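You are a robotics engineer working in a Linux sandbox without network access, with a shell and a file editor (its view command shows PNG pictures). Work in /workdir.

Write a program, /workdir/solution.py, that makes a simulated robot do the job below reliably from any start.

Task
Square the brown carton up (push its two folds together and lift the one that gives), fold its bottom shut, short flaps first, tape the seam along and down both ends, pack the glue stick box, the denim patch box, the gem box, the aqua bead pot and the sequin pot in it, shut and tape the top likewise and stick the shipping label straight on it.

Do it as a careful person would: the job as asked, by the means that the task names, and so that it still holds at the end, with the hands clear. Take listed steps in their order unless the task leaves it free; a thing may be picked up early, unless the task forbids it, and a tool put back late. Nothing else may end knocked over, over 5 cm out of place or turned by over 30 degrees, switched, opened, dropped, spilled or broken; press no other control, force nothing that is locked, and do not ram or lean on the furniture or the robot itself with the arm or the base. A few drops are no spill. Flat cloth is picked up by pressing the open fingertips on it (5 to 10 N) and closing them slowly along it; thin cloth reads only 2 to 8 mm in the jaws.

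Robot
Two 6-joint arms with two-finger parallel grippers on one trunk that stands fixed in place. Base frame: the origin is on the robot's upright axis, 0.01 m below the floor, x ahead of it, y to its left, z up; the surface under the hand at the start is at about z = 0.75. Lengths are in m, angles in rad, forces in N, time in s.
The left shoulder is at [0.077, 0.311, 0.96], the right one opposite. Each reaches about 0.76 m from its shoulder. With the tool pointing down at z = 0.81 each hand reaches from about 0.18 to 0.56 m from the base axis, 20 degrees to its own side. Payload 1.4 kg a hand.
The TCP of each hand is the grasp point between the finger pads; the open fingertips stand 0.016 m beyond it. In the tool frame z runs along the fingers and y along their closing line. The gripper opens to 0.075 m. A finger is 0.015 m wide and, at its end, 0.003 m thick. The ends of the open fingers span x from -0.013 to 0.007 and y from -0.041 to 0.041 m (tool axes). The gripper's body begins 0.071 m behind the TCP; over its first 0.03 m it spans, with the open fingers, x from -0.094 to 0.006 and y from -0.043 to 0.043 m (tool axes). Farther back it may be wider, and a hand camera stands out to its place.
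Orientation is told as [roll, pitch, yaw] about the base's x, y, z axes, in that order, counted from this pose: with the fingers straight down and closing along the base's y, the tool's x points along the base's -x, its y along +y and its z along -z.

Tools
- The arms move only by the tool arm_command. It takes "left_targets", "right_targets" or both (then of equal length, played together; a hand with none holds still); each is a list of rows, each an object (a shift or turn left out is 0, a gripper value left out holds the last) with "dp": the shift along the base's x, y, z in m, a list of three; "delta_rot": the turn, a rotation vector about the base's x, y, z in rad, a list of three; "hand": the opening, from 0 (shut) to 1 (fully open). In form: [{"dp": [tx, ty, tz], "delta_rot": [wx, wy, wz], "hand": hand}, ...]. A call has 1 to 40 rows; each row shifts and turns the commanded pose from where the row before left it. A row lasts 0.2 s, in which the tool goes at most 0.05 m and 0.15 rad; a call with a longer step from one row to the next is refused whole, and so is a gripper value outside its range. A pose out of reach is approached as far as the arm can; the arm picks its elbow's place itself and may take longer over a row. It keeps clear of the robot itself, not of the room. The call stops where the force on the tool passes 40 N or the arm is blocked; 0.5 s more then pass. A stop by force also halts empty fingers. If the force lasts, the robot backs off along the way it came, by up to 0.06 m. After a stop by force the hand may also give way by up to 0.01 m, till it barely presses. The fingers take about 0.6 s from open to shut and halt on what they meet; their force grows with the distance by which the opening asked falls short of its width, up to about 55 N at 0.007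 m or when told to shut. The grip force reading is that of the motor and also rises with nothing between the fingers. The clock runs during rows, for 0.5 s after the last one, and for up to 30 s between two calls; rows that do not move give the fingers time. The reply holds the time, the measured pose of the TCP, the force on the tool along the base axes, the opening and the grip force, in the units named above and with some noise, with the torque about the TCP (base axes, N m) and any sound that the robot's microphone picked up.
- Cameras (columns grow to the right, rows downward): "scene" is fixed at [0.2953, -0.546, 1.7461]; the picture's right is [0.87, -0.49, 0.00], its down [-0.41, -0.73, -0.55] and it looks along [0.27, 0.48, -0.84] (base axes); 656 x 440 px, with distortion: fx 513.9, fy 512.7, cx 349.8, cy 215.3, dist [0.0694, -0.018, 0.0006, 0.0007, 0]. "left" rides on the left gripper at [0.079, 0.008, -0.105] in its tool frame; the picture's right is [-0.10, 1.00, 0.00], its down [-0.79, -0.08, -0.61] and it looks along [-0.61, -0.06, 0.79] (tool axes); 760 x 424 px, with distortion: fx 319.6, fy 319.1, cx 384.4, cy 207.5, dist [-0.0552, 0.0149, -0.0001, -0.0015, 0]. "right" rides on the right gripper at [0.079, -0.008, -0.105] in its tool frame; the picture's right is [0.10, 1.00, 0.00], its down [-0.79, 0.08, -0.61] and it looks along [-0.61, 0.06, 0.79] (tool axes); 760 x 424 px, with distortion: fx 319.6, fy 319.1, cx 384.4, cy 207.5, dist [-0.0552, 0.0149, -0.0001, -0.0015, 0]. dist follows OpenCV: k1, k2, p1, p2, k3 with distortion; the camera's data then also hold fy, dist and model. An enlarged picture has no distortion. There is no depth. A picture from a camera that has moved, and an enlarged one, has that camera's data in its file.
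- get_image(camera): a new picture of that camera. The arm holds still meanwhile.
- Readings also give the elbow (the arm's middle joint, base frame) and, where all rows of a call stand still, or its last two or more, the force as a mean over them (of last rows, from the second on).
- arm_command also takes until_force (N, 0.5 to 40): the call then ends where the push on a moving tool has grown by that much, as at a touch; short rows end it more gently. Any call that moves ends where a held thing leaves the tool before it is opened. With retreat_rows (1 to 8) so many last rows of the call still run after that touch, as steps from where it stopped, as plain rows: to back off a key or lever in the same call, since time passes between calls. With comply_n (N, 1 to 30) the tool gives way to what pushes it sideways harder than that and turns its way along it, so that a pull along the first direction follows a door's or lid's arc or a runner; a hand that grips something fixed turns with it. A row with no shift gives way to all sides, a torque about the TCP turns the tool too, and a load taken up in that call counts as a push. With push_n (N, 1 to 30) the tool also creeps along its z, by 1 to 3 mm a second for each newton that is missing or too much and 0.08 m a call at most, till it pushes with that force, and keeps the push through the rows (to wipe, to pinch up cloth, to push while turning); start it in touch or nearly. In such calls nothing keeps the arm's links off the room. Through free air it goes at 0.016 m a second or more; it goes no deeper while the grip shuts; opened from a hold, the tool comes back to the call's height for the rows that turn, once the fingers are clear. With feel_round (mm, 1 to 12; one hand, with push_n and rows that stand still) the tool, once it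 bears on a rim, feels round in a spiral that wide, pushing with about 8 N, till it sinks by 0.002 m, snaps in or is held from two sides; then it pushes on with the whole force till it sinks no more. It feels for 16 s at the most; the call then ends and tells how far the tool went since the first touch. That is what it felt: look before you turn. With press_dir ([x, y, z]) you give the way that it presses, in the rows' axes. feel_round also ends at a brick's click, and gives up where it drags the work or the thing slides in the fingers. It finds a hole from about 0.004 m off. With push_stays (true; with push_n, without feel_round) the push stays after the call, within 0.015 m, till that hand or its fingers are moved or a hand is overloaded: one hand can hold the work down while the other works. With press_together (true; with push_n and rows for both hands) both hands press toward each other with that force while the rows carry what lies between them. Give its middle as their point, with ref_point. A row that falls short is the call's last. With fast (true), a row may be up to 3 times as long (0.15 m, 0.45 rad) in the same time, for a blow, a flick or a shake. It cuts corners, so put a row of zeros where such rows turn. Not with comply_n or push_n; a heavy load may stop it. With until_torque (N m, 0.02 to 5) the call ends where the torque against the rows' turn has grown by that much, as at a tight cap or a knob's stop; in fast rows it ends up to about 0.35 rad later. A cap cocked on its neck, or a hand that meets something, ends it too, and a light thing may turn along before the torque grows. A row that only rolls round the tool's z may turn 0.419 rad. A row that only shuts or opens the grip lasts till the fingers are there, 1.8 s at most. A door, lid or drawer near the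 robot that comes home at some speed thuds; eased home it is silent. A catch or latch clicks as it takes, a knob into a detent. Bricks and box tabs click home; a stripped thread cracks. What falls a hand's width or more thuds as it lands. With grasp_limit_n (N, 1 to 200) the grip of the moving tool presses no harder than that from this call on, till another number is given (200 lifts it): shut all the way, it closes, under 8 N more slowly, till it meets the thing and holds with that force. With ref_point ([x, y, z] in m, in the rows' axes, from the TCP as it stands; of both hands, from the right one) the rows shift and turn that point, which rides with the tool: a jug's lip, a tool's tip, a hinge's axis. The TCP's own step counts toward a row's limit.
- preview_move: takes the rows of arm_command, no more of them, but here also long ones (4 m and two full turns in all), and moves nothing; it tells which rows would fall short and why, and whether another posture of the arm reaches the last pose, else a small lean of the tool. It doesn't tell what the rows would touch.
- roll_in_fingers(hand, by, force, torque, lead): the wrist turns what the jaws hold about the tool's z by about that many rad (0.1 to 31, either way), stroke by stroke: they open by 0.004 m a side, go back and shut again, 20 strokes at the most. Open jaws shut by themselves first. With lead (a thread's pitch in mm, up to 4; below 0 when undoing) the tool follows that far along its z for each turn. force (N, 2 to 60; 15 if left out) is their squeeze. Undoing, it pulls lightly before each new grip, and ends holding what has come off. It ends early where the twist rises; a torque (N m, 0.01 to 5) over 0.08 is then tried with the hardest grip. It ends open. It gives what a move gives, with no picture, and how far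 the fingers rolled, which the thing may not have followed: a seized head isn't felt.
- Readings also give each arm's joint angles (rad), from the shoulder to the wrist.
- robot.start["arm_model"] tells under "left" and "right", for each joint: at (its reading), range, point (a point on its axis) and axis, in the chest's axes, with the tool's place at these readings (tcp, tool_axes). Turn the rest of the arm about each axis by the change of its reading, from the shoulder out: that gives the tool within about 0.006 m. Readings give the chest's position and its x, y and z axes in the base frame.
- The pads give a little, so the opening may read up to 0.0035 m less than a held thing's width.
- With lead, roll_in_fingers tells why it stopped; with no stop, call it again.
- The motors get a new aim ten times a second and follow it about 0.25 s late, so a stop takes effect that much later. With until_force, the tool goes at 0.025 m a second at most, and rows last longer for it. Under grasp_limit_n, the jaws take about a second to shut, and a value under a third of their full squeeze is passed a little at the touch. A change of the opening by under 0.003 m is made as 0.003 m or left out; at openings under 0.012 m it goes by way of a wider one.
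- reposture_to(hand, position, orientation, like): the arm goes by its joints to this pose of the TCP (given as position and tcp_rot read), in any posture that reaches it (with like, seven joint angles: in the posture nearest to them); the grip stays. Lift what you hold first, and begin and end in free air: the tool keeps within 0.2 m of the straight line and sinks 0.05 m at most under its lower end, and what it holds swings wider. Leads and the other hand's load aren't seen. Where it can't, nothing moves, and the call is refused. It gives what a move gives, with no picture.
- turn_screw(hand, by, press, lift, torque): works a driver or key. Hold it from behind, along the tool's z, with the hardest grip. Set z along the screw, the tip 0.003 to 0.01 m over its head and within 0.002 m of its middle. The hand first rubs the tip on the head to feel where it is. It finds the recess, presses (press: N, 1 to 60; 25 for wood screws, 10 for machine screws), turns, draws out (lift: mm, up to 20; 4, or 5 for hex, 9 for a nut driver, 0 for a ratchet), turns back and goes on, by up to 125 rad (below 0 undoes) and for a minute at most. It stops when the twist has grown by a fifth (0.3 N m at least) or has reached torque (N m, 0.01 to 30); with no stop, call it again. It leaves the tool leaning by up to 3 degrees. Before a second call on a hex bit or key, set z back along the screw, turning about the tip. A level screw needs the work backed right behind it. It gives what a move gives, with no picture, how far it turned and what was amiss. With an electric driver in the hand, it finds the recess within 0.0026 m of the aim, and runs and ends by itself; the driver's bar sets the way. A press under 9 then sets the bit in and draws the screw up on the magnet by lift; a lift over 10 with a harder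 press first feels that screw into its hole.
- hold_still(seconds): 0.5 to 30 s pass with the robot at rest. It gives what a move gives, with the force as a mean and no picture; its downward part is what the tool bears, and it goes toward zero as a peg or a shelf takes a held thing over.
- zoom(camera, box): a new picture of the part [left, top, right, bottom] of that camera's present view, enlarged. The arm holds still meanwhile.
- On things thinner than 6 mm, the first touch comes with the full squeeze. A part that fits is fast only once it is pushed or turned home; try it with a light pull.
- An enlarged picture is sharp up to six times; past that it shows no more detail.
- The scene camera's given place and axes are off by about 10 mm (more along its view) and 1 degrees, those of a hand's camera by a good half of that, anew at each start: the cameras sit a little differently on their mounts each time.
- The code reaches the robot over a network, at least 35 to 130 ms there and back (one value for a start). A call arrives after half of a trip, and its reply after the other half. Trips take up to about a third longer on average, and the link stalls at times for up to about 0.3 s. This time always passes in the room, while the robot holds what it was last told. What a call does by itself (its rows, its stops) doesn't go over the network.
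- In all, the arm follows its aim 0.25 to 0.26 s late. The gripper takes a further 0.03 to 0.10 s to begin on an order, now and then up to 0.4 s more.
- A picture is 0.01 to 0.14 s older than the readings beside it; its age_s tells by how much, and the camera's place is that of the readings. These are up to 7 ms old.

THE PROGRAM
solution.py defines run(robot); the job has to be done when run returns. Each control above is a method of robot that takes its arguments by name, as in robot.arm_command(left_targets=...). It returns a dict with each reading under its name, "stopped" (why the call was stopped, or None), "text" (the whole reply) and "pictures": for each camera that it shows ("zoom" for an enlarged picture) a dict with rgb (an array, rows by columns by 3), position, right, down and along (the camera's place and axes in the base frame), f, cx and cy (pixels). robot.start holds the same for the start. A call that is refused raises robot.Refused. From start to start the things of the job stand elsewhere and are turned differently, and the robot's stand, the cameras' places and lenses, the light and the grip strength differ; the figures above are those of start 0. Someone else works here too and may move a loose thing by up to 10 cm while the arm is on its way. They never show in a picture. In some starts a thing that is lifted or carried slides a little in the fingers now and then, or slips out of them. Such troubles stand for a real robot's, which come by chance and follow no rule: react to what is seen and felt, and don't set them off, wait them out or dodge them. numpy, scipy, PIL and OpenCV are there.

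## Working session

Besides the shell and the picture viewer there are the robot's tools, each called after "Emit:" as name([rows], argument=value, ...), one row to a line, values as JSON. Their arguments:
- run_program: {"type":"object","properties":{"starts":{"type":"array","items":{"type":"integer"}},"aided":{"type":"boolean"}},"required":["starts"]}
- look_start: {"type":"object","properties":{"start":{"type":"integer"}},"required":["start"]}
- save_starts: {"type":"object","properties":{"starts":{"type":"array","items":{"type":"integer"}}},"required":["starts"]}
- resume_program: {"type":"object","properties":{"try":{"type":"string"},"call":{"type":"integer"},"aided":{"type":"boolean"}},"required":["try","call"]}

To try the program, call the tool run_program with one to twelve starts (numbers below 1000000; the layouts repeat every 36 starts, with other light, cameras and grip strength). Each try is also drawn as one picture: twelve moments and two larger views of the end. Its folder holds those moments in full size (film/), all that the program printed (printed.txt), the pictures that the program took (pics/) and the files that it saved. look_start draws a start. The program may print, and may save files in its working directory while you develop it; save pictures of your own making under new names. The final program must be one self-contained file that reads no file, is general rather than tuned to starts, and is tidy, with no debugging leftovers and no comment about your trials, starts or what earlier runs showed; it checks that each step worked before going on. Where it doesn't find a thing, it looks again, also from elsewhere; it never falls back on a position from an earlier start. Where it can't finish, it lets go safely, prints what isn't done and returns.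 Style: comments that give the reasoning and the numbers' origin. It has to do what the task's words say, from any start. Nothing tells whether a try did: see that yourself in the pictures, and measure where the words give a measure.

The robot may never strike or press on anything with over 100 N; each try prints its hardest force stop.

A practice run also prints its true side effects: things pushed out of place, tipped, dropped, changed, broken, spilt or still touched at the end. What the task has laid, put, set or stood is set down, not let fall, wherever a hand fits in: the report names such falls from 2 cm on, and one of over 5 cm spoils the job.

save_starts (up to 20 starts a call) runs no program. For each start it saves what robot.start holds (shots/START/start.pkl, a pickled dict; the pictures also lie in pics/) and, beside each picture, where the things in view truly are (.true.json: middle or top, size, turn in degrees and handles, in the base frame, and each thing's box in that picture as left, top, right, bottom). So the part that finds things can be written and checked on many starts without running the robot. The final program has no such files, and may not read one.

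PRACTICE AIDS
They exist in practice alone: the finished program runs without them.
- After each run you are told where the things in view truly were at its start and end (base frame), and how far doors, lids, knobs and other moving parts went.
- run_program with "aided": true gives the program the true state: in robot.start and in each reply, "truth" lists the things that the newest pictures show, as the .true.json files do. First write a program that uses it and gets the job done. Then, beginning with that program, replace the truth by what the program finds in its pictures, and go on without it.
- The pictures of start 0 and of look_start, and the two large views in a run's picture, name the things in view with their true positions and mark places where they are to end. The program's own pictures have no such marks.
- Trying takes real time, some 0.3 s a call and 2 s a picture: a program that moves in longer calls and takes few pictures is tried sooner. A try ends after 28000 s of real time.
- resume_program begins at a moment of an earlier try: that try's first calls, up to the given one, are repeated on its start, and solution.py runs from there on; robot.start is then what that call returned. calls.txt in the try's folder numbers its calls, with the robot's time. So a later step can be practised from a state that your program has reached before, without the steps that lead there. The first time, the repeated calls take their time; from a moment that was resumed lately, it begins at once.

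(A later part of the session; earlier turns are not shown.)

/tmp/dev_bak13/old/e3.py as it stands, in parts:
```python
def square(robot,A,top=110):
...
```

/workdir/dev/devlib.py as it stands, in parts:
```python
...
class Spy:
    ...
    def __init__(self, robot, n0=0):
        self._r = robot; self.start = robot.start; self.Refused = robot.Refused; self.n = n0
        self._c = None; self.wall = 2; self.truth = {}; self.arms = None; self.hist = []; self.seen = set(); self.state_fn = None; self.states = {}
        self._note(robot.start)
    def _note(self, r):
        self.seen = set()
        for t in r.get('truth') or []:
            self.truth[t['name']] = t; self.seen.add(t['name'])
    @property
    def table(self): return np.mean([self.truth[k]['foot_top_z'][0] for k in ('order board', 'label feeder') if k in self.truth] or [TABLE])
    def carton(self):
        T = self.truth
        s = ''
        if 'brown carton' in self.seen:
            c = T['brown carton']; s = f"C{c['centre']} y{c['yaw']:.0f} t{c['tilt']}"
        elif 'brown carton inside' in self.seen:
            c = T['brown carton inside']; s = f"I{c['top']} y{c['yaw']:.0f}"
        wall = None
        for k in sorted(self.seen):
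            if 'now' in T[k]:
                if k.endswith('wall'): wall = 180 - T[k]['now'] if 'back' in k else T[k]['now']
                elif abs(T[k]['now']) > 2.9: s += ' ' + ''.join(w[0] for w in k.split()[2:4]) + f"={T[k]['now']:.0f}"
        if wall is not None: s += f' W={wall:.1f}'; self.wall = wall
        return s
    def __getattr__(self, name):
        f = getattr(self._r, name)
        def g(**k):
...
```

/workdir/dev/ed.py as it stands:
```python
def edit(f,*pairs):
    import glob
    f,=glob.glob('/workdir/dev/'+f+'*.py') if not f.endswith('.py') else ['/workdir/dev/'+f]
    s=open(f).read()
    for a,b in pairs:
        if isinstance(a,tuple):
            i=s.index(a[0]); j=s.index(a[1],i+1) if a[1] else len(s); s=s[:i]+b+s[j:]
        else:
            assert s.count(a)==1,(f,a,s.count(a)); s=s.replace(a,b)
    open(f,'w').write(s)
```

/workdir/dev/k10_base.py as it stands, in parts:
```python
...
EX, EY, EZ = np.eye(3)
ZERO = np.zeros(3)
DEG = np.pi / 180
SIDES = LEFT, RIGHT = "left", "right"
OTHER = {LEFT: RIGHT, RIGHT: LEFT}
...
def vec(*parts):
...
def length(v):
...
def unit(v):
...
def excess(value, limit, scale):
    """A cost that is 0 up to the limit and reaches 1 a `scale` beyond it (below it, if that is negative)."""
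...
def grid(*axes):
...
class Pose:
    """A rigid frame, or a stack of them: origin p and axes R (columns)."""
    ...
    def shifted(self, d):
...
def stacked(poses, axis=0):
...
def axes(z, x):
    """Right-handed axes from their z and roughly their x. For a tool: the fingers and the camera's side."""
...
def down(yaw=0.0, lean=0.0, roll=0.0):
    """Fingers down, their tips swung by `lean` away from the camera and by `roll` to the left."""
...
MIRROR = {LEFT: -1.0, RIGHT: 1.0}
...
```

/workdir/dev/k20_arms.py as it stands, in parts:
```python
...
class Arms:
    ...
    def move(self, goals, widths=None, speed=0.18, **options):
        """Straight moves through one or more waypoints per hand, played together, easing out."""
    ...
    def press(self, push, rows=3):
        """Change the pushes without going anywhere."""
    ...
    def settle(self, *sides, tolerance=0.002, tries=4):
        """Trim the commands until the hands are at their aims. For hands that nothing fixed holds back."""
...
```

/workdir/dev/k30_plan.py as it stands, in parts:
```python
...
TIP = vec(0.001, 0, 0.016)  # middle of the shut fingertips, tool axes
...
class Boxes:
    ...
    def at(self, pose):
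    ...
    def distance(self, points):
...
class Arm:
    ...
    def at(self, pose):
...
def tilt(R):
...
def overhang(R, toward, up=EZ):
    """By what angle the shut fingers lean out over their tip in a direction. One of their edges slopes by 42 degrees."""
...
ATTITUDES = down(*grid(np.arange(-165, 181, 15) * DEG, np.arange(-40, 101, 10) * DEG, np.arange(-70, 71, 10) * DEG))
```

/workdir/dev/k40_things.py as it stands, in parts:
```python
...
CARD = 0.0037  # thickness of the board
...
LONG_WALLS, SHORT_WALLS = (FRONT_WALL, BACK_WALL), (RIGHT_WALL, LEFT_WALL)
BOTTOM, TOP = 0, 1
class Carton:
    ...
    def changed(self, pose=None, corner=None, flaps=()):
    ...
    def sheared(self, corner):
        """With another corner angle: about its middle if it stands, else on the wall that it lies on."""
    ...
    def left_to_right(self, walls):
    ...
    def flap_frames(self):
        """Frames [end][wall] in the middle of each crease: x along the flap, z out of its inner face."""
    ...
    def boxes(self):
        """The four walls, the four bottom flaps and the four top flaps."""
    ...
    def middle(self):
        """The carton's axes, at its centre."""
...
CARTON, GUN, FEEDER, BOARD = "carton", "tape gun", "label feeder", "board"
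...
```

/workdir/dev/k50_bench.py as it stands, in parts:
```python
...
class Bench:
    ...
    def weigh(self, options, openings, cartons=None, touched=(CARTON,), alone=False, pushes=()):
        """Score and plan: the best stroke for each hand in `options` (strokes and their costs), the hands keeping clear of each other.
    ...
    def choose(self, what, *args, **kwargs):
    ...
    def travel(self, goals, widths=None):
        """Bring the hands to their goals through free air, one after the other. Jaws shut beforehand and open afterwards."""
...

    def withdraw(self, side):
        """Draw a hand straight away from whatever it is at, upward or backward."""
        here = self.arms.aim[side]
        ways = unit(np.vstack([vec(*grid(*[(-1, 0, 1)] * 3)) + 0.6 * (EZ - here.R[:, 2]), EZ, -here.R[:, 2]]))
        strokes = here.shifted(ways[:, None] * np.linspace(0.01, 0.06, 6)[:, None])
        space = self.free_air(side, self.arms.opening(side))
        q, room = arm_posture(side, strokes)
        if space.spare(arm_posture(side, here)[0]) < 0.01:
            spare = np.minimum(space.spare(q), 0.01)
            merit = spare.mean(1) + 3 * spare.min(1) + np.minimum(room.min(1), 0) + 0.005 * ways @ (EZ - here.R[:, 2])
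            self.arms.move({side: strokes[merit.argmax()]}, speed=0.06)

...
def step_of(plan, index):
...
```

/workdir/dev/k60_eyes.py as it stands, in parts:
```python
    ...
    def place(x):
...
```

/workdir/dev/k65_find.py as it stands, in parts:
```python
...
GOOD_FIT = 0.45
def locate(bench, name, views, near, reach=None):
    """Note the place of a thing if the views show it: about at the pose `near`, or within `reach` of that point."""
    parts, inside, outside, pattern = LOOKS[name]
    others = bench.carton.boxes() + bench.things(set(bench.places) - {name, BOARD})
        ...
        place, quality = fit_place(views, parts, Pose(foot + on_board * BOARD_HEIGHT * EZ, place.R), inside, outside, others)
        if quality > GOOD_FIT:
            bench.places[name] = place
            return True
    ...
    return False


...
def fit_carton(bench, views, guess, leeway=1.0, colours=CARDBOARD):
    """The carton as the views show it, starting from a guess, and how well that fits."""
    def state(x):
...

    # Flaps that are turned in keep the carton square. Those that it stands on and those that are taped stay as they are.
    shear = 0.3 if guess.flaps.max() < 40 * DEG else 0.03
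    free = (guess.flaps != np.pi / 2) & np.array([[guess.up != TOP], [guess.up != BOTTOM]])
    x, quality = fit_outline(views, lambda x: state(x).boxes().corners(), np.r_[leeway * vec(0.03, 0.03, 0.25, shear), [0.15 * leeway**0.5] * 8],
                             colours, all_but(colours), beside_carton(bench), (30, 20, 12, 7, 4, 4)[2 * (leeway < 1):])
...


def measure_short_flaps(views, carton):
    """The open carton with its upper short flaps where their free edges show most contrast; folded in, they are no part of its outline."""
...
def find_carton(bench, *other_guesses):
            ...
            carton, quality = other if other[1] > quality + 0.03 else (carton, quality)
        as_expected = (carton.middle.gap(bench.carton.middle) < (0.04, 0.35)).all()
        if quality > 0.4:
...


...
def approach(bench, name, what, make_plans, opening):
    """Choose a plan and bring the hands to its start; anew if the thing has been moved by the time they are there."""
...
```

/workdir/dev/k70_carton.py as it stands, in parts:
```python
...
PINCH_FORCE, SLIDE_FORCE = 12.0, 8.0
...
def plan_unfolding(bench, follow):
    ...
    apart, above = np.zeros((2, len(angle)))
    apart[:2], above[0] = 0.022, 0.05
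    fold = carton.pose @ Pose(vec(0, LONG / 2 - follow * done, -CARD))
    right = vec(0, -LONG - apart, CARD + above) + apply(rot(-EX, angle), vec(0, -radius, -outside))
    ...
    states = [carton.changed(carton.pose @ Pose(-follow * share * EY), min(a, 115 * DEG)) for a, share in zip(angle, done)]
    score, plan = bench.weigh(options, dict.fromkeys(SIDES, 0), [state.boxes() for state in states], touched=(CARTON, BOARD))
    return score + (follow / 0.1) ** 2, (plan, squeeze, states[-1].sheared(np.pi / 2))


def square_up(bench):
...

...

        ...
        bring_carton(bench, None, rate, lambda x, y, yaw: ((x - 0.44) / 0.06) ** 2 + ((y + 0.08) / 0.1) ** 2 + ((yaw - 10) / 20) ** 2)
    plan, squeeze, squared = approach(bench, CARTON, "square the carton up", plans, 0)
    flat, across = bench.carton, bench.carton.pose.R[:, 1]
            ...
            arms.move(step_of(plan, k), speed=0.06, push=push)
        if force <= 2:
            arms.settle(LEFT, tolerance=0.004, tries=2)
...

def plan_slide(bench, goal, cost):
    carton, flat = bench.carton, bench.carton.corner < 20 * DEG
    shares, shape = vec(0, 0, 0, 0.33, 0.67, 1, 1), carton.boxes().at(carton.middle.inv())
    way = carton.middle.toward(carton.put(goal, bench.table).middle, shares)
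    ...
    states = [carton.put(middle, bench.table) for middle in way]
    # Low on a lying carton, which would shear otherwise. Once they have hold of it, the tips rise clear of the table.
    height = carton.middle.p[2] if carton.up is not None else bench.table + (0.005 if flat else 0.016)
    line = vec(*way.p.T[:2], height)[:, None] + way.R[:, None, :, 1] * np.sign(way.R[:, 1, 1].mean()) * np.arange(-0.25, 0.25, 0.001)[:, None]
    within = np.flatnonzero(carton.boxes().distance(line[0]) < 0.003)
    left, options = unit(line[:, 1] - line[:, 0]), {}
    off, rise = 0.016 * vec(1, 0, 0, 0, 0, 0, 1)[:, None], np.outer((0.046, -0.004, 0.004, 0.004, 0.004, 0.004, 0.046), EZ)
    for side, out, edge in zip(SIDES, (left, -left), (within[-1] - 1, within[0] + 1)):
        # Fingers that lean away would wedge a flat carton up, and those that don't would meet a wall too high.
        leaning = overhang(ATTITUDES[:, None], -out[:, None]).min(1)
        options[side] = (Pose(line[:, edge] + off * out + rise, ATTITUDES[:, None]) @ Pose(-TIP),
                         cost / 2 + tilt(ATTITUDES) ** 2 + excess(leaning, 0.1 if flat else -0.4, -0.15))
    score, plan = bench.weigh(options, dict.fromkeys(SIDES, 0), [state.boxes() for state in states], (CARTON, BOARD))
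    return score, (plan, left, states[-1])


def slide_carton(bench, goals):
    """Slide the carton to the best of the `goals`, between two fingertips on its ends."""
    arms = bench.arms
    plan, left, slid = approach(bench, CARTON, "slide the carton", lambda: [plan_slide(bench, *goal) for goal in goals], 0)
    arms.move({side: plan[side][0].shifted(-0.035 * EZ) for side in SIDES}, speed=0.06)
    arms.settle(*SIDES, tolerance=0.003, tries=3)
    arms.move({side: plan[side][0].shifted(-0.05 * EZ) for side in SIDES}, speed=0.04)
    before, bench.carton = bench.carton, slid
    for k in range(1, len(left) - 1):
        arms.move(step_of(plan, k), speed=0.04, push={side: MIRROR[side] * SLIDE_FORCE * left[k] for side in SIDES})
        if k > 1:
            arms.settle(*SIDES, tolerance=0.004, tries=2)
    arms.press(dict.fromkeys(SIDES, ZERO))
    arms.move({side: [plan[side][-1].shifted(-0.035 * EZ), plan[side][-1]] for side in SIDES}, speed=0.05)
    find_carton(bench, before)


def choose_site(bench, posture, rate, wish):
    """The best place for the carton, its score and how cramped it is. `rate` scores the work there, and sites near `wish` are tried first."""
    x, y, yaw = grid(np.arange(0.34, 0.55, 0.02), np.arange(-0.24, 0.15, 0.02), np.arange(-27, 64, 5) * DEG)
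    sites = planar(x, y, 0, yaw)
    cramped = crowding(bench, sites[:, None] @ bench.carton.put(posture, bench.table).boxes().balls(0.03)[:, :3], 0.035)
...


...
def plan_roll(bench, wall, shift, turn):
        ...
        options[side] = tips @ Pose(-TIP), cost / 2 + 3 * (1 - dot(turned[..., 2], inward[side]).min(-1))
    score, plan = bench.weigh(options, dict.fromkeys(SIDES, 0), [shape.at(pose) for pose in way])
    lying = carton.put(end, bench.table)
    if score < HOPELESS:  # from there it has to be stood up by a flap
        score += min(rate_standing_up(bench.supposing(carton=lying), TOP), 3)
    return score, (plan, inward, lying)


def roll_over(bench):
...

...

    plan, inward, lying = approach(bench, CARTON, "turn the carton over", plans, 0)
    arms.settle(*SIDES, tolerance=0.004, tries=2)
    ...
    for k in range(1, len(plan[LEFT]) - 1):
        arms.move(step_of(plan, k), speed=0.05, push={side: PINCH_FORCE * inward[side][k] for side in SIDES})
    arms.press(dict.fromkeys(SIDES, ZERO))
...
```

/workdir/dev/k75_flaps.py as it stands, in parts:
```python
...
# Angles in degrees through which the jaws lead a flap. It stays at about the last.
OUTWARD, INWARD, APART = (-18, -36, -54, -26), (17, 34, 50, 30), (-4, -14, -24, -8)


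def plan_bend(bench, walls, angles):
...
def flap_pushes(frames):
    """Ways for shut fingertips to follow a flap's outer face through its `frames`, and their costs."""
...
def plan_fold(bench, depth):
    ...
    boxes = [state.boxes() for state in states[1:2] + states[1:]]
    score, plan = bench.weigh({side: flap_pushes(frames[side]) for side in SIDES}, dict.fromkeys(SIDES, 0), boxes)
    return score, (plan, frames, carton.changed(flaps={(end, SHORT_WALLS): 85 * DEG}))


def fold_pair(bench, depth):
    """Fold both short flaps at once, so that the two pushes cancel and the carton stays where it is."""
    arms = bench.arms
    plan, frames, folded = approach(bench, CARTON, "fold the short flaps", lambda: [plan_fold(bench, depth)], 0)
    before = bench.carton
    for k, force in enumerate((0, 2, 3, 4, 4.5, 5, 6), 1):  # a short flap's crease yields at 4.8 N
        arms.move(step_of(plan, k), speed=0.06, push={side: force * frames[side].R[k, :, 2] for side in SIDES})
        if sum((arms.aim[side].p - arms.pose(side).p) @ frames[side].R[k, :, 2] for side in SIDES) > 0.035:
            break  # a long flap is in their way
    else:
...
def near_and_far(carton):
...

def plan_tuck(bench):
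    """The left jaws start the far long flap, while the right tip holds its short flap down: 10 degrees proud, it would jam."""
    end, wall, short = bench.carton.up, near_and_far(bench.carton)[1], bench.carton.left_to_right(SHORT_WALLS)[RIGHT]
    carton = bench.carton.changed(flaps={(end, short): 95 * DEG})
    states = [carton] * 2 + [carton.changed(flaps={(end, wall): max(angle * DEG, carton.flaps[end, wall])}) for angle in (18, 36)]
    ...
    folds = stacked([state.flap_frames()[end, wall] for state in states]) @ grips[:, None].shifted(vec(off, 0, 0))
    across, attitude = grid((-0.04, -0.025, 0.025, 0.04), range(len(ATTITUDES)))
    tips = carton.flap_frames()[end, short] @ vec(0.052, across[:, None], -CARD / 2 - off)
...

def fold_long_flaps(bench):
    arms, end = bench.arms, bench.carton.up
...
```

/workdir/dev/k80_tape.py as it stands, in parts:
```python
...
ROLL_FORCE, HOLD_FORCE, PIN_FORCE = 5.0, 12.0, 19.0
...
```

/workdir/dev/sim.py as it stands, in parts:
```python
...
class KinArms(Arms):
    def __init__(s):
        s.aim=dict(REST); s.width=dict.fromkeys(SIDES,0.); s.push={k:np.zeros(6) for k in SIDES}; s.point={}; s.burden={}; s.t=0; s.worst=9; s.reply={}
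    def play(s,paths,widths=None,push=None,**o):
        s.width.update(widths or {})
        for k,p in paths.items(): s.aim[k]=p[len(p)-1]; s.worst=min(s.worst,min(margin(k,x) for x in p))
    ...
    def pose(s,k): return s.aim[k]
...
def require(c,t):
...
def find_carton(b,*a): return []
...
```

```bash
cd /workdir; cat > /tmp/e.py <<'E'
exec(open('/workdir/dev/ed.py').read())
edit('k50',("    def withdraw(self, side):\n",'''    def touch_table(self, goals):
        """Set the fingertips on the table under their goals. Returns the shifts by which it is higher than the pictures said."""
        low = {side: goal.shifted((self.table - 0.004 - (goal @ TIP)[2]) * EZ) for side, goal in goals.items()}
        self.arms.move({side: pose.shifted(0.022 * EZ) for side, pose in low.items()}, speed=0.06)
        self.arms.settle(*goals, tolerance=0.003, tries=3)
        self.arms.move(low, speed=0.04)
        return {side: np.clip((self.arms.pose(side) @ TIP)[2] - self.table, -0.004, 0.006) * EZ for side in goals}

    def withdraw(self, side):
'''))
edit('k70',('''    score, plan = bench.weigh(options, dict.fromkeys(SIDES, 0), [state.boxes() for state in states], touched=(CARTON, BOARD))
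    return score + (follow / 0.1) ** 2, (plan, squeeze, states[-1].sheared(np.pi / 2))
''','''    pushes = {LEFT: -np.outer(squeeze, across) - np.outer((2 + squeeze / 5) * (squeeze > 2), EZ), RIGHT: np.outer(squeeze, across)}
    score, plan = bench.weigh(options, dict.fromkeys(SIDES, 0), [state.boxes() for state in states], (CARTON, BOARD), pushes=pushes)
    return score + (follow / 0.1) ** 2, (plan, pushes, states[-1].sheared(np.pi / 2))
'''),
("    apart[:2], above[0] = 0.022, 0.05\n","    apart[:2], above[0], squeeze[:2] = 0.022, 0.05, 0\n"),
(("    plan, squeeze, squared = approach(","        if force <= 2:"),'''    plan, pushes, squared = approach(bench, CARTON, "square the carton up", plans, 0)
    flat, across, squeeze = bench.carton, bench.carton.pose.R[:, 1], length(pushes[RIGHT])
    for side, rise in bench.touch_table({side: plan[side][1] for side in (SIDES if flat.is_flat else [LEFT])}).items():
        plan[side] = plan[side].shifted(rise)
    arms.move(step_of(plan, 1), speed=0.04)
    arms.settle(RIGHT, tries=2)
    for k, force in list(enumerate(squeeze))[2:]:
        if force > squeeze[k - 1] > 0:
            arms.press(step_of(pushes, k), rows=6)
        else:
            arms.move(step_of(plan, k), speed=0.06, push=step_of(pushes, k))
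'''),("        if force <= 2:","        if force < 2.5:"),
("def plan_slide(bench, goal, cost):\n    carton, flat = bench.carton, bench.carton.corner < 20 * DEG\n",
 'def plan_slide(bench, goal, cost, axis):\n    """`axis` points from the right fingertip to the left one, in the carton\'s axes."""\n    carton, flat = bench.carton, bench.carton.is_flat\n'),
(("    # Low on a lying carton, which would shear","def choose_site"),'''    # Low on a lying carton, which would shear otherwise.
    height = carton.middle.p[2] if carton.up is not None else bench.table + (0.004 if flat else 0.02)
    left, options = unit(way.R @ axis * (1, 1, 0)), {}
    line = vec(*way.p.T[:2], height)[:, None] + left[:, None] * np.arange(-0.25, 0.25, 0.001)[:, None]
    within = np.flatnonzero(carton.boxes().distance(line[0] + 0.002 * EZ) < 0.003)
    off, rise = 0.016 * vec(1, 1, 0, 0, 0, 0, 1)[:, None], np.outer((1, 0, 0, 0, 0, 0, 1), 0.046 * EZ)
    for side, out, edge in zip(SIDES, (left, -left), (within[-1] - 1, within[0] + 1)):
        # Fingers that lean away would wedge a flat carton up, and those that lean far over would ride onto it. On a wall they lean away.
        leaning = overhang(ATTITUDES[:, None], -out[:, None])
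        unfit = excess(leaning.min(1), 0.1, -0.15) + excess(leaning.max(1), 0.3, 0.2) if flat else excess(leaning.min(1), -0.4, -0.15)
        options[side] = Pose(line[:, edge] + off * out + rise, ATTITUDES[:, None]) @ Pose(-TIP), cost / 2 + tilt(ATTITUDES) ** 2 + unfit
    pushes = {side: MIRROR[side] * SLIDE_FORCE * left * (off == 0) for side in SIDES}
    score, plan = bench.weigh(options, dict.fromkeys(SIDES, 0), [state.boxes() for state in states], (CARTON, BOARD), pushes=pushes)
    return score, (plan, pushes, states[-1])


def slide_carton(bench, goals):
    """Slide the carton to the best of the `goals`, between two fingertips on its ends or, while it is flat, on its flaps' edges."""
    arms, flat = bench.arms, bench.carton.is_flat
    pinches = [EY * np.sign(bench.carton.pose.R[:, 1] @ (-0.5, 1, 0))] + [EX, -EX] * int(flat)
    plan, pushes, slid = approach(bench, CARTON, "slide the carton", lambda: [plan_slide(bench, *goal, axis) for goal in goals for axis in pinches], 0)
    if flat:
        plan = {side: plan[side].shifted(rise) for side, rise in bench.touch_table(step_of(plan, 1)).items()}
    else:
        arms.settle(*SIDES, tolerance=0.003, tries=2)
    before, bench.carton = bench.carton, slid
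    for k in range(1, len(plan[LEFT]) - 1):
        arms.move(step_of(plan, k), speed=0.04, push=step_of(pushes, k))
        if k != 2:
            arms.settle(*SIDES, tolerance=0.003, tries=2)
    arms.press(dict.fromkeys(SIDES, ZERO))
    arms.move({side: [plan[side][-1].shifted(-0.04 * EZ), plan[side][-1]] for side in SIDES}, speed=0.05)
    find_carton(bench, before)


'''),
('''    score, plan = bench.weigh(options, dict.fromkeys(SIDES, 0), [shape.at(pose) for pose in way])
''','''    pushes = {side: PINCH_FORCE * inward[side] * (gaps == 0)[:, None] for side in SIDES}
    score, plan = bench.weigh(options, dict.fromkeys(SIDES, 0), [shape.at(pose) for pose in way], pushes=pushes)
'''),("    return score, (plan, inward, lying)","    return score, (plan, pushes, lying)"),("plan, inward, lying = approach","plan, pushes, lying = approach"),
("push={side: PINCH_FORCE * inward[side][k] for side in SIDES})","push=step_of(pushes, k))"))
edit('k40',("    @property\n    def up(self):",'''    @property
    def is_flat(self):
        return self.corner < 10 * DEG

    @property
    def is_open(self):
        """Whether it stands with its upper long flaps up, so that one can see into it."""
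        return self.up is not None and self.flaps[self.up, LONG_WALLS].max() < 25 * DEG

    @property
    def up(self):'''))
edit('k75',(("    score, plan = bench.weigh({side: flap_pushes(frames[side]) for side in SIDES}","def fold_pair"),'''    pushes = {side: vec(0, 0, 2, 3, 4, 4.5, 5, 6)[:, None] * frames[side].R[..., 2] for side in SIDES}  # the crease yields at 4.8 N
    score, plan = bench.weigh({side: flap_pushes(frames[side]) for side in SIDES}, dict.fromkeys(SIDES, 0), boxes, pushes=pushes)
    return score, (plan, pushes, carton.changed(flaps={(end, SHORT_WALLS): 85 * DEG}))


'''),("    plan, frames, folded = approach","    plan, pushes, folded = approach"),
(("    for k, force in enumerate((0, 2, 3","            break  # a long"),'''    for k in range(1, len(plan[LEFT])):
        arms.move(step_of(plan, k), speed=0.06, push=step_of(pushes, k))
        if k > 1 and sum((arms.aim[side].p - arms.pose(side).p) @ unit(pushes[side][k]) for side in SIDES) > 0.035:
'''),
(("def plan_tuck(","    carton = bench.carton.changed(flaps={(end, short)"),'''def shutting(carton, wall, side, count, bracing):
    """The carton's states as a hand shuts a long flap and presses it down, that hand's ways, and both hands' pushes.

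    The other hand has hold of the carton, bears down on it with the force `bracing` and pushes back.
    """
    angles = np.linspace(carton.flaps[carton.up, wall], 89 * DEG, count)
    states = [carton.changed(flaps={(carton.up, wall): angle}) for angle in np.r_[angles[0] - 25 * DEG, angles, angles[-1]]]
    frames = stacked([state.flap_frames()[carton.up, wall] for state in states])
    push = np.r_[0, 0, 4, [7.5] * (count - 2), HOLD_FORCE][:, None] * frames.R[..., 2]  # the crease yields at 7.5 N
    return states[1:2] + states[1:], flap_pushes(frames), {side: push, OTHER[side]: push * (-0.9, -0.9, 0) - bracing * EZ}


def plan_tuck(bench):
    """The left jaws start the far long flap, while the right tip holds its short flap down: 10 degrees proud, it would jam."""
    end, (near, wall), short = bench.carton.up, near_and_far(bench.carton), bench.carton.left_to_right(SHORT_WALLS)[RIGHT]
'''),
(("    across, attitude = grid((-0.04","def fold_long_flaps"),'''    # The grip has to leave the right hand room for shutting the near flap next.
    later, (ways, costs), pushes = shutting(states[-1], near, RIGHT, 4, 3)
    score, plan = bench.weigh({LEFT: (folds[:, np.r_[0:4, [3] * 6]], cost), RIGHT: (ways[:, np.r_[[0] * 4, 0:6]], costs)}, {LEFT: 0.02, RIGHT: 0},
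                              [state.boxes() for state in states + later], pushes={side: np.pad(push, ((4, 0), (0, 0))) for side, push in pushes.items()})
    across, attitude = grid((-0.04, -0.025, 0.025, 0.04), range(len(ATTITUDES)))
    tips = carton.flap_frames()[end, short] @ vec(0.052, across[:, None], -CARD / 2 - off)
    holds = Pose(tips, ATTITUDES[attitude, None]) @ Pose(-TIP)
    more, plan = bench.weigh({LEFT: (plan[LEFT][None, :4], 0), RIGHT: (holds, 0.3 * tilt(ATTITUDES[attitude]) ** 2)},
                             {LEFT: 0.02, RIGHT: 0}, [state.boxes() for state in states])
    return max(score, more), (plan, states[-1])


def shut_flap(bench, wall, side):
    """Push a long flap shut and keep it pressed down."""
    arms = bench.arms
    states, ways, pushes = shutting(bench.carton, wall, side, 13, -arms.push[OTHER[side]][2])
    plan = bench.choose("shut a long flap", {side: ways}, {side: 0}, [state.boxes() for state in states], pushes=pushes)
    bench.travel(step_of(plan, 0), {side: 0})
    for k in range(1, len(states) - 1):
        arms.move(step_of(plan, k), speed=0.05, push=step_of(pushes, k))
        # A tip that trails slides toward the crease, where it needs ever more force.
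        if k < len(states) - 3:
            arms.settle(side, tolerance=0.004, tries=2)
        require(length(arms.pose(side).p - arms.aim[side].p) < 0.018, "the fingertip slid off its place on a long flap")
    arms.press({side: -HOLD_FORCE * EZ})
    bench.carton = states[-1]


'''),
("(17, 34, 50, 30), (-4, -14, -24, -8)\n","(17, 34, 50, 30), (-4, -14, -24, -8)\nHOLD_FORCE = 12.0  # keeps the long flaps down\n"))
edit('k65',("    free = (guess.flaps != np.pi / 2) & np.array([[guess.up != TOP], [guess.up != BOTTOM]])\n",
"    free = (guess.flaps < vec(89.5, 60, 89.5, 60) * DEG) & np.array([[guess.up != TOP], [guess.up != BOTTOM]]) & (not guess.is_flat)\n"),
("    # Flaps that are turned in keep the carton square. Those that it stands on and those that are taped stay as they are.\n","    # Flaps that are turned in keep the carton square. Those that it rests on and those that are shut stay as they are.\n"),
("        as_expected = (carton",'''        if carton.is_open:
            carton, quality = fit_carton(bench, views, measure_short_flaps(views, carton), 0.3)
        as_expected = (carton'''),
("        if quality > GOOD_FIT:\n            bench.places[name] = place","        # From close by much of a thing is in shade, so less is asked where it only has to be confirmed.\n        if quality > (GOOD_FIT if reach or length(place.p - near.p) > 0.006 else 0.25):\n            bench.places[name] = place"))
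E
python3 /tmp/e.py; sed -i 's/s.push={k:np.zeros(6) for k in SIDES}/s.push={k:np.zeros(3) for k in SIDES}/; s/        s.width.update(widths or {})/        s.width.update(widths or {}); s.push.update({k:np.array(v,float) for k,v in (push or {}).items()})/' dev/sim.py; cat dev/stubs.py | cut -c1-200; sed -n 46p dev/devlib.py | cut -c170-500; sed -n 119,124p dev/devlib.py | cut -c1-420
```

```text
KinArms.jaws=lambda s,w,**o: s.width.update(w)
['offset'] = dict(JOINT_ZERO); rec['width'] = dict(self.arms.width); rec['point'] = dict(self.arms.point); rec['burden'] = dict(self.arms.burden); rec['root'] = dict(ROOT_SHIFT)
        arms = Arms(spy)
        arms.aim = {s: Pose(*a) for s, a in h['aim'].items()}
        arms.sent = {s: Pose(*a) for s, a in h['sent'].items()}; arms.going = h['going']; arms.push = h['push']; arms.wanted = h['wanted']; arms.trim = h['trim']; arms.width = h['width']; arms.point = h.get('point', arms.point); arms.burden = h.get('burden', arms.burden)
        if h['reply'].get('stopped'): [arms.resync(s) for s in SIDES]
        spy.saved = h.get('state')
    spy.arms = arms
```

```bash
cd /workdir && wc -l dev/k[0-9]*.py && cat dev/k80_tape.py
```

```text
   229 dev/k10_base.py
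   156 dev/k20_arms.py
   218 dev/k30_plan.py
   108 dev/k40_things.py
    97 dev/k45_calib.py
   238 dev/k50_bench.py
   166 dev/k60_eyes.py
   215 dev/k65_find.py
   289 dev/k70_carton.py
   146 dev/k75_flaps.py
   153 dev/k80_tape.py
    96 dev/k85_pack.py
   126 dev/k90_label.py
   108 dev/k95_main.py
  2345 total


# ----------------------------------------------------------------------------
# The tape gun
# ----------------------------------------------------------------------------
HANDLE_WIDTH, HANDLE_OPENING = 0.022, 0.05
# For taping the hand has to hold the gun the other way round than it can take it from where it lies.
CARRY_GRIPS = Pose((-0.09, -0.027, 0.024), down(0, np.arange(-10, 31, 5) * DEG))
TAPING_GRIP = Pose((-0.08, -0.027, 0.024), down(np.pi, 0))


def take_gun(bench, grips, *destinations):
    def plans():
        strokes = stacked([bench.places[GUN] @ grips @ Pose(-0.06 * EZ)] + [place @ grips for place in (bench.places[GUN], *destinations)], 1)
        score, plan = bench.without(GUN).weigh({RIGHT: (strokes, tilt(grips.R) ** 2)}, {RIGHT: HANDLE_OPENING}, alone=True)
        return [(score, (plan,))]

    plan, = approach(bench, GUN, "take the tape gun", plans, HANDLE_OPENING)
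    bench.take(RIGHT, GUN, plan[RIGHT][1], HANDLE_WIDTH, 200)


def check_gun_in_hand(bench):
    """See how the gun sits. The pads fix it across the handle, but it may slide and swing between them."""
    bench.check_hold(RIGHT)
    (_, pose, origin), (parts, inside, outside, _) = bench.held[RIGHT], LOOKS[GUN]
    views, hand = bench.views(RIGHT), bench.arms.pose(RIGHT)
    x, quality = fit_outline(views, lambda x: hand @ nudge(x) @ pose @ parts[:1], (0.008, 0.002, 0.006, 0.01, 0.06, 0.01), inside, outside,
                             reaches=(40, 30, 20, 10, 5, 5))
    if quality > GOOD_FIT:
        bench.note_hold(RIGHT, GUN, nudge(x) @ pose, origin)


def park_gun(bench):
    """Lay the gun crosswise at the right, out of the way and where the hand can take it either way round."""
    x, y, yaw = grid(np.arange(0.3, 0.53, 0.02), np.arange(-0.6, -0.35, 0.02), np.arange(-180, 180, 10) * DEG)
    places = planar(x, y, bench.table, yaw) @ Pose(-TAPING_GRIP.p * (1, 1, 0))
    points, others = places[:, None] @ GUN_SHAPE.balls()[:, :3], bench.without(GUN)
    cost = (((x - 0.39) / 0.1) ** 2 + excess(points[..., 1].max(-1), -0.45, 0.08) + crowding(others, points, 0.06)
            + excess(bench.carton.boxes().distance(points).min(-1), 0.1, -0.04) + footing(bench, places @ GUN_CENTRE + 0.03 * EX))
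    grips = stacked([TAPING_GRIP, *CARRY_GRIPS[2::5]])
    plan = others.choose("park the tape gun", {RIGHT: (places[:, None] @ grips, cost)}, {RIGHT: HANDLE_OPENING})
    place = plan[RIGHT][0] @ TAPING_GRIP.inv()
    take_gun(bench, CARRY_GRIPS, place)
    if bench.gun_home is None:
        bench.gun_home = bench.held[RIGHT][2]
    bench.set_down(RIGHT, place)


def return_gun(bench):
    home = bench.gun_home
    take_gun(bench, CARRY_GRIPS, home)
    bench.set_down(RIGHT, home)
    has_moved(bench, GUN, [RIGHT])
    require((home.gap(bench.places[GUN]) < (0.02, 0.15)).all(), "the tape gun is not back in its place")


def gun_on_lid(x, z, lean):
    return Pose(vec(x, 0, z), rot(-EY, lean) @ axes(EY, -EZ)) @ Pose(-ROLLER)


# The roller's way in the lid's frame: x, z, lean of the gun in degrees, and push along x and z.
END = LONG / 2 + CARD + ROLLER_RADIUS
ROLL_FORCE, HOLD_FORCE, PIN_FORCE = 5.0, 12.0, 19.0
UP_FIRST_END = [(-END - 0.035, -0.048, 40, 0, 0), (-END - 0.004, -0.05, 40, 0, 0), (-END, -0.052, 40, ROLL_FORCE, 0),
                (-END, -0.006, 40, ROLL_FORCE, 0), (-END, -0.006, 40, 0, 0), (-END + 0.002, 0.014, 25, 0, 0)]
FIRST_HALF = [(-0.116, 0.014, 10, 0, 0), (-0.114, 0.0125, 10, 0, -ROLL_FORCE), (-0.015, 0.0125, 10, 0, -ROLL_FORCE)]
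SECOND_HALF = [(0.05, 0.0125, 10, 0, -ROLL_FORCE), (0.118, 0.0125, 0, 0, -ROLL_FORCE), (0.118, 0.0125, 0, 0, 0)]
DOWN_LAST_END = [(END + 0.006, 0.016, -30, 0, 0), (END + 0.008, -0.012, -54, 0, 0), (END, -0.012, -54, 0, 0),
                 (END, -0.012, -54, -ROLL_FORCE, 0), (END, -0.062, -54, -ROLL_FORCE, 0)]
CUT = [(END, -0.07, -50, -2, 0), (END + 0.006, -0.07, -22, -2, 0)]
CLEAR = [(END + 0.03, -0.06, -22, 0, 0), (END + 0.03, 0.045, -12, 0, 0), (0.0, 0.05, 15, 0, 0)]


def gun_stroke(bench, way):
    x, z, lean = np.transpose(way)[:3]
    return bench.carton.lid @ gun_on_lid(x, z, lean * DEG) @ bench.held[RIGHT][1].inv()


def roll_tape(bench, way):
    for pose, (*_, along, up) in zip(gun_stroke(bench, way), way):
        bench.arms.move({RIGHT: pose}, speed=0.025 if along or up else 0.05, push={RIGHT: bench.carton.lid.R @ (along, 0, up)})
        bench.check_hold(RIGHT)


def plan_beside_gun(bench, way, holds, cost, opening):
    """The best of the left hand's `holds` on the lid (poses of its fingertips) while the gun goes its `way`."""
    gun = gun_stroke(bench, way[:1] + way)
    strokes = bench.carton.lid @ holds[:, None].shifted(vec(0, 0, np.r_[0.05, np.zeros(len(way))])) @ Pose(-TIP)
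    return bench.weigh({RIGHT: (gun[None], 0), LEFT: (strokes, cost)}, {LEFT: opening, RIGHT: HANDLE_WIDTH}, sway=0.04)


def plan_straddle(bench):
    lean, twist, face = grid(np.arange(0, 60, 5) * DEG, np.arange(-20, 21, 10) * DEG, (0, np.pi))
    holds = Pose((0.06, 0, 0), rot(EZ, twist) @ rot(EY, lean) @ rot(EZ, face) @ TOOL_DOWN)
    return plan_beside_gun(bench, FIRST_HALF, holds, (lean - 0.5) ** 2 + twist**2, FULL_OPENING)


def plan_pin(bench):
    """A fingertip pins the carton to the table; near a corner it would only be a pivot."""
    x, attitude = grid((0.0, 0.05, 0.08, 0.105), range(len(ATTITUDES)))
    holds = Pose(vec(x, -0.066, 0), ATTITUDES[attitude])
    return plan_beside_gun(bench, SECOND_HALF[-1:] + DOWN_LAST_END[::2] + CUT[1:] + CLEAR[:2], holds, 0.5 * tilt(holds.R) ** 2 + (x / 0.08) ** 2, 0)


def as_taping(bench):
    """The bench as it will be, with the flaps down and the gun in the hand."""
    held = {RIGHT: (GUN, TAPING_GRIP.inv(), None), **bench.held}
    return bench.without(GUN).supposing(carton=bench.carton.changed(flaps={bench.carton.up: np.pi / 2}), held=held,
                                        load={LEFT: NO_BALLS, RIGHT: GUN_SHAPE.at(held[RIGHT][1]).balls()})


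def rate_taping(bench):
    bench = as_taping(bench)
    first_end = bench.weigh({RIGHT: (gun_stroke(bench, UP_FIRST_END)[None], 0)}, {RIGHT: HANDLE_WIDTH}, alone=True)
    return first_end[0] + plan_straddle(bench)[0] + plan_pin(bench)[0]


def tape_seam(bench):
    """Up the right end, along the seam and down the left end, while the left hand holds the flaps down and steadies the carton."""
    arms = bench.arms
    take_gun(bench, TAPING_GRIP[None])

    def plans():
        (score, hold), (more, pin) = plan_straddle(as_taping(bench)), plan_pin(as_taping(bench))
        return [(score + more, ({RIGHT: gun_stroke(bench, UP_FIRST_END), LEFT: hold[LEFT].shifted(0.02 * EZ)}, hold[LEFT], pin[LEFT]))]

    _, hold, pin = approach(bench, CARTON, "tape the seam", plans, {LEFT: FULL_OPENING})
    check_gun_in_hand(bench)
    ajar, shut = bench.carton, as_taping(bench).carton
    arms.move({LEFT: hold[1]}, speed=0.05, push={LEFT: -HOLD_FORCE * EZ})
    bench.carton = shut
    roll_tape(bench, UP_FIRST_END + FIRST_HALF)
    arms.press({LEFT: ZERO})
    arms.move({LEFT: hold[0]})
    bench.rest(LEFT)
    roll_tape(bench, SECOND_HALF)
    bench.travel({LEFT: pin[0]}, {LEFT: 0})
    arms.move({LEFT: pin[1]}, speed=0.05)
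    arms.press({LEFT: -PIN_FORCE * EZ}, rows=6)
    roll_tape(bench, DOWN_LAST_END + CUT + CLEAR[:2])
    arms.press({LEFT: ZERO})
    arms.move({LEFT: pin[0]})
    bench.rest(LEFT)
    roll_tape(bench, CLEAR[2:])
    bench.set_down(RIGHT, bench.held[RIGHT][2])
    find_carton(bench, ajar)


def tape_holds(bench):
    """Whether the flaps are down and the tape shows along the seam and down both ends."""
    lid = bench.carton.lid
    views = bench.look(lid.p - 0.02 * EZ, {LEFT: lid.R @ (1, 0.2, 0.7), RIGHT: lid.R @ (-1, 0.2, 0.7)}, 0.33)
    return (bench.carton.flaps[bench.carton.up] == np.pi / 2).all()
```

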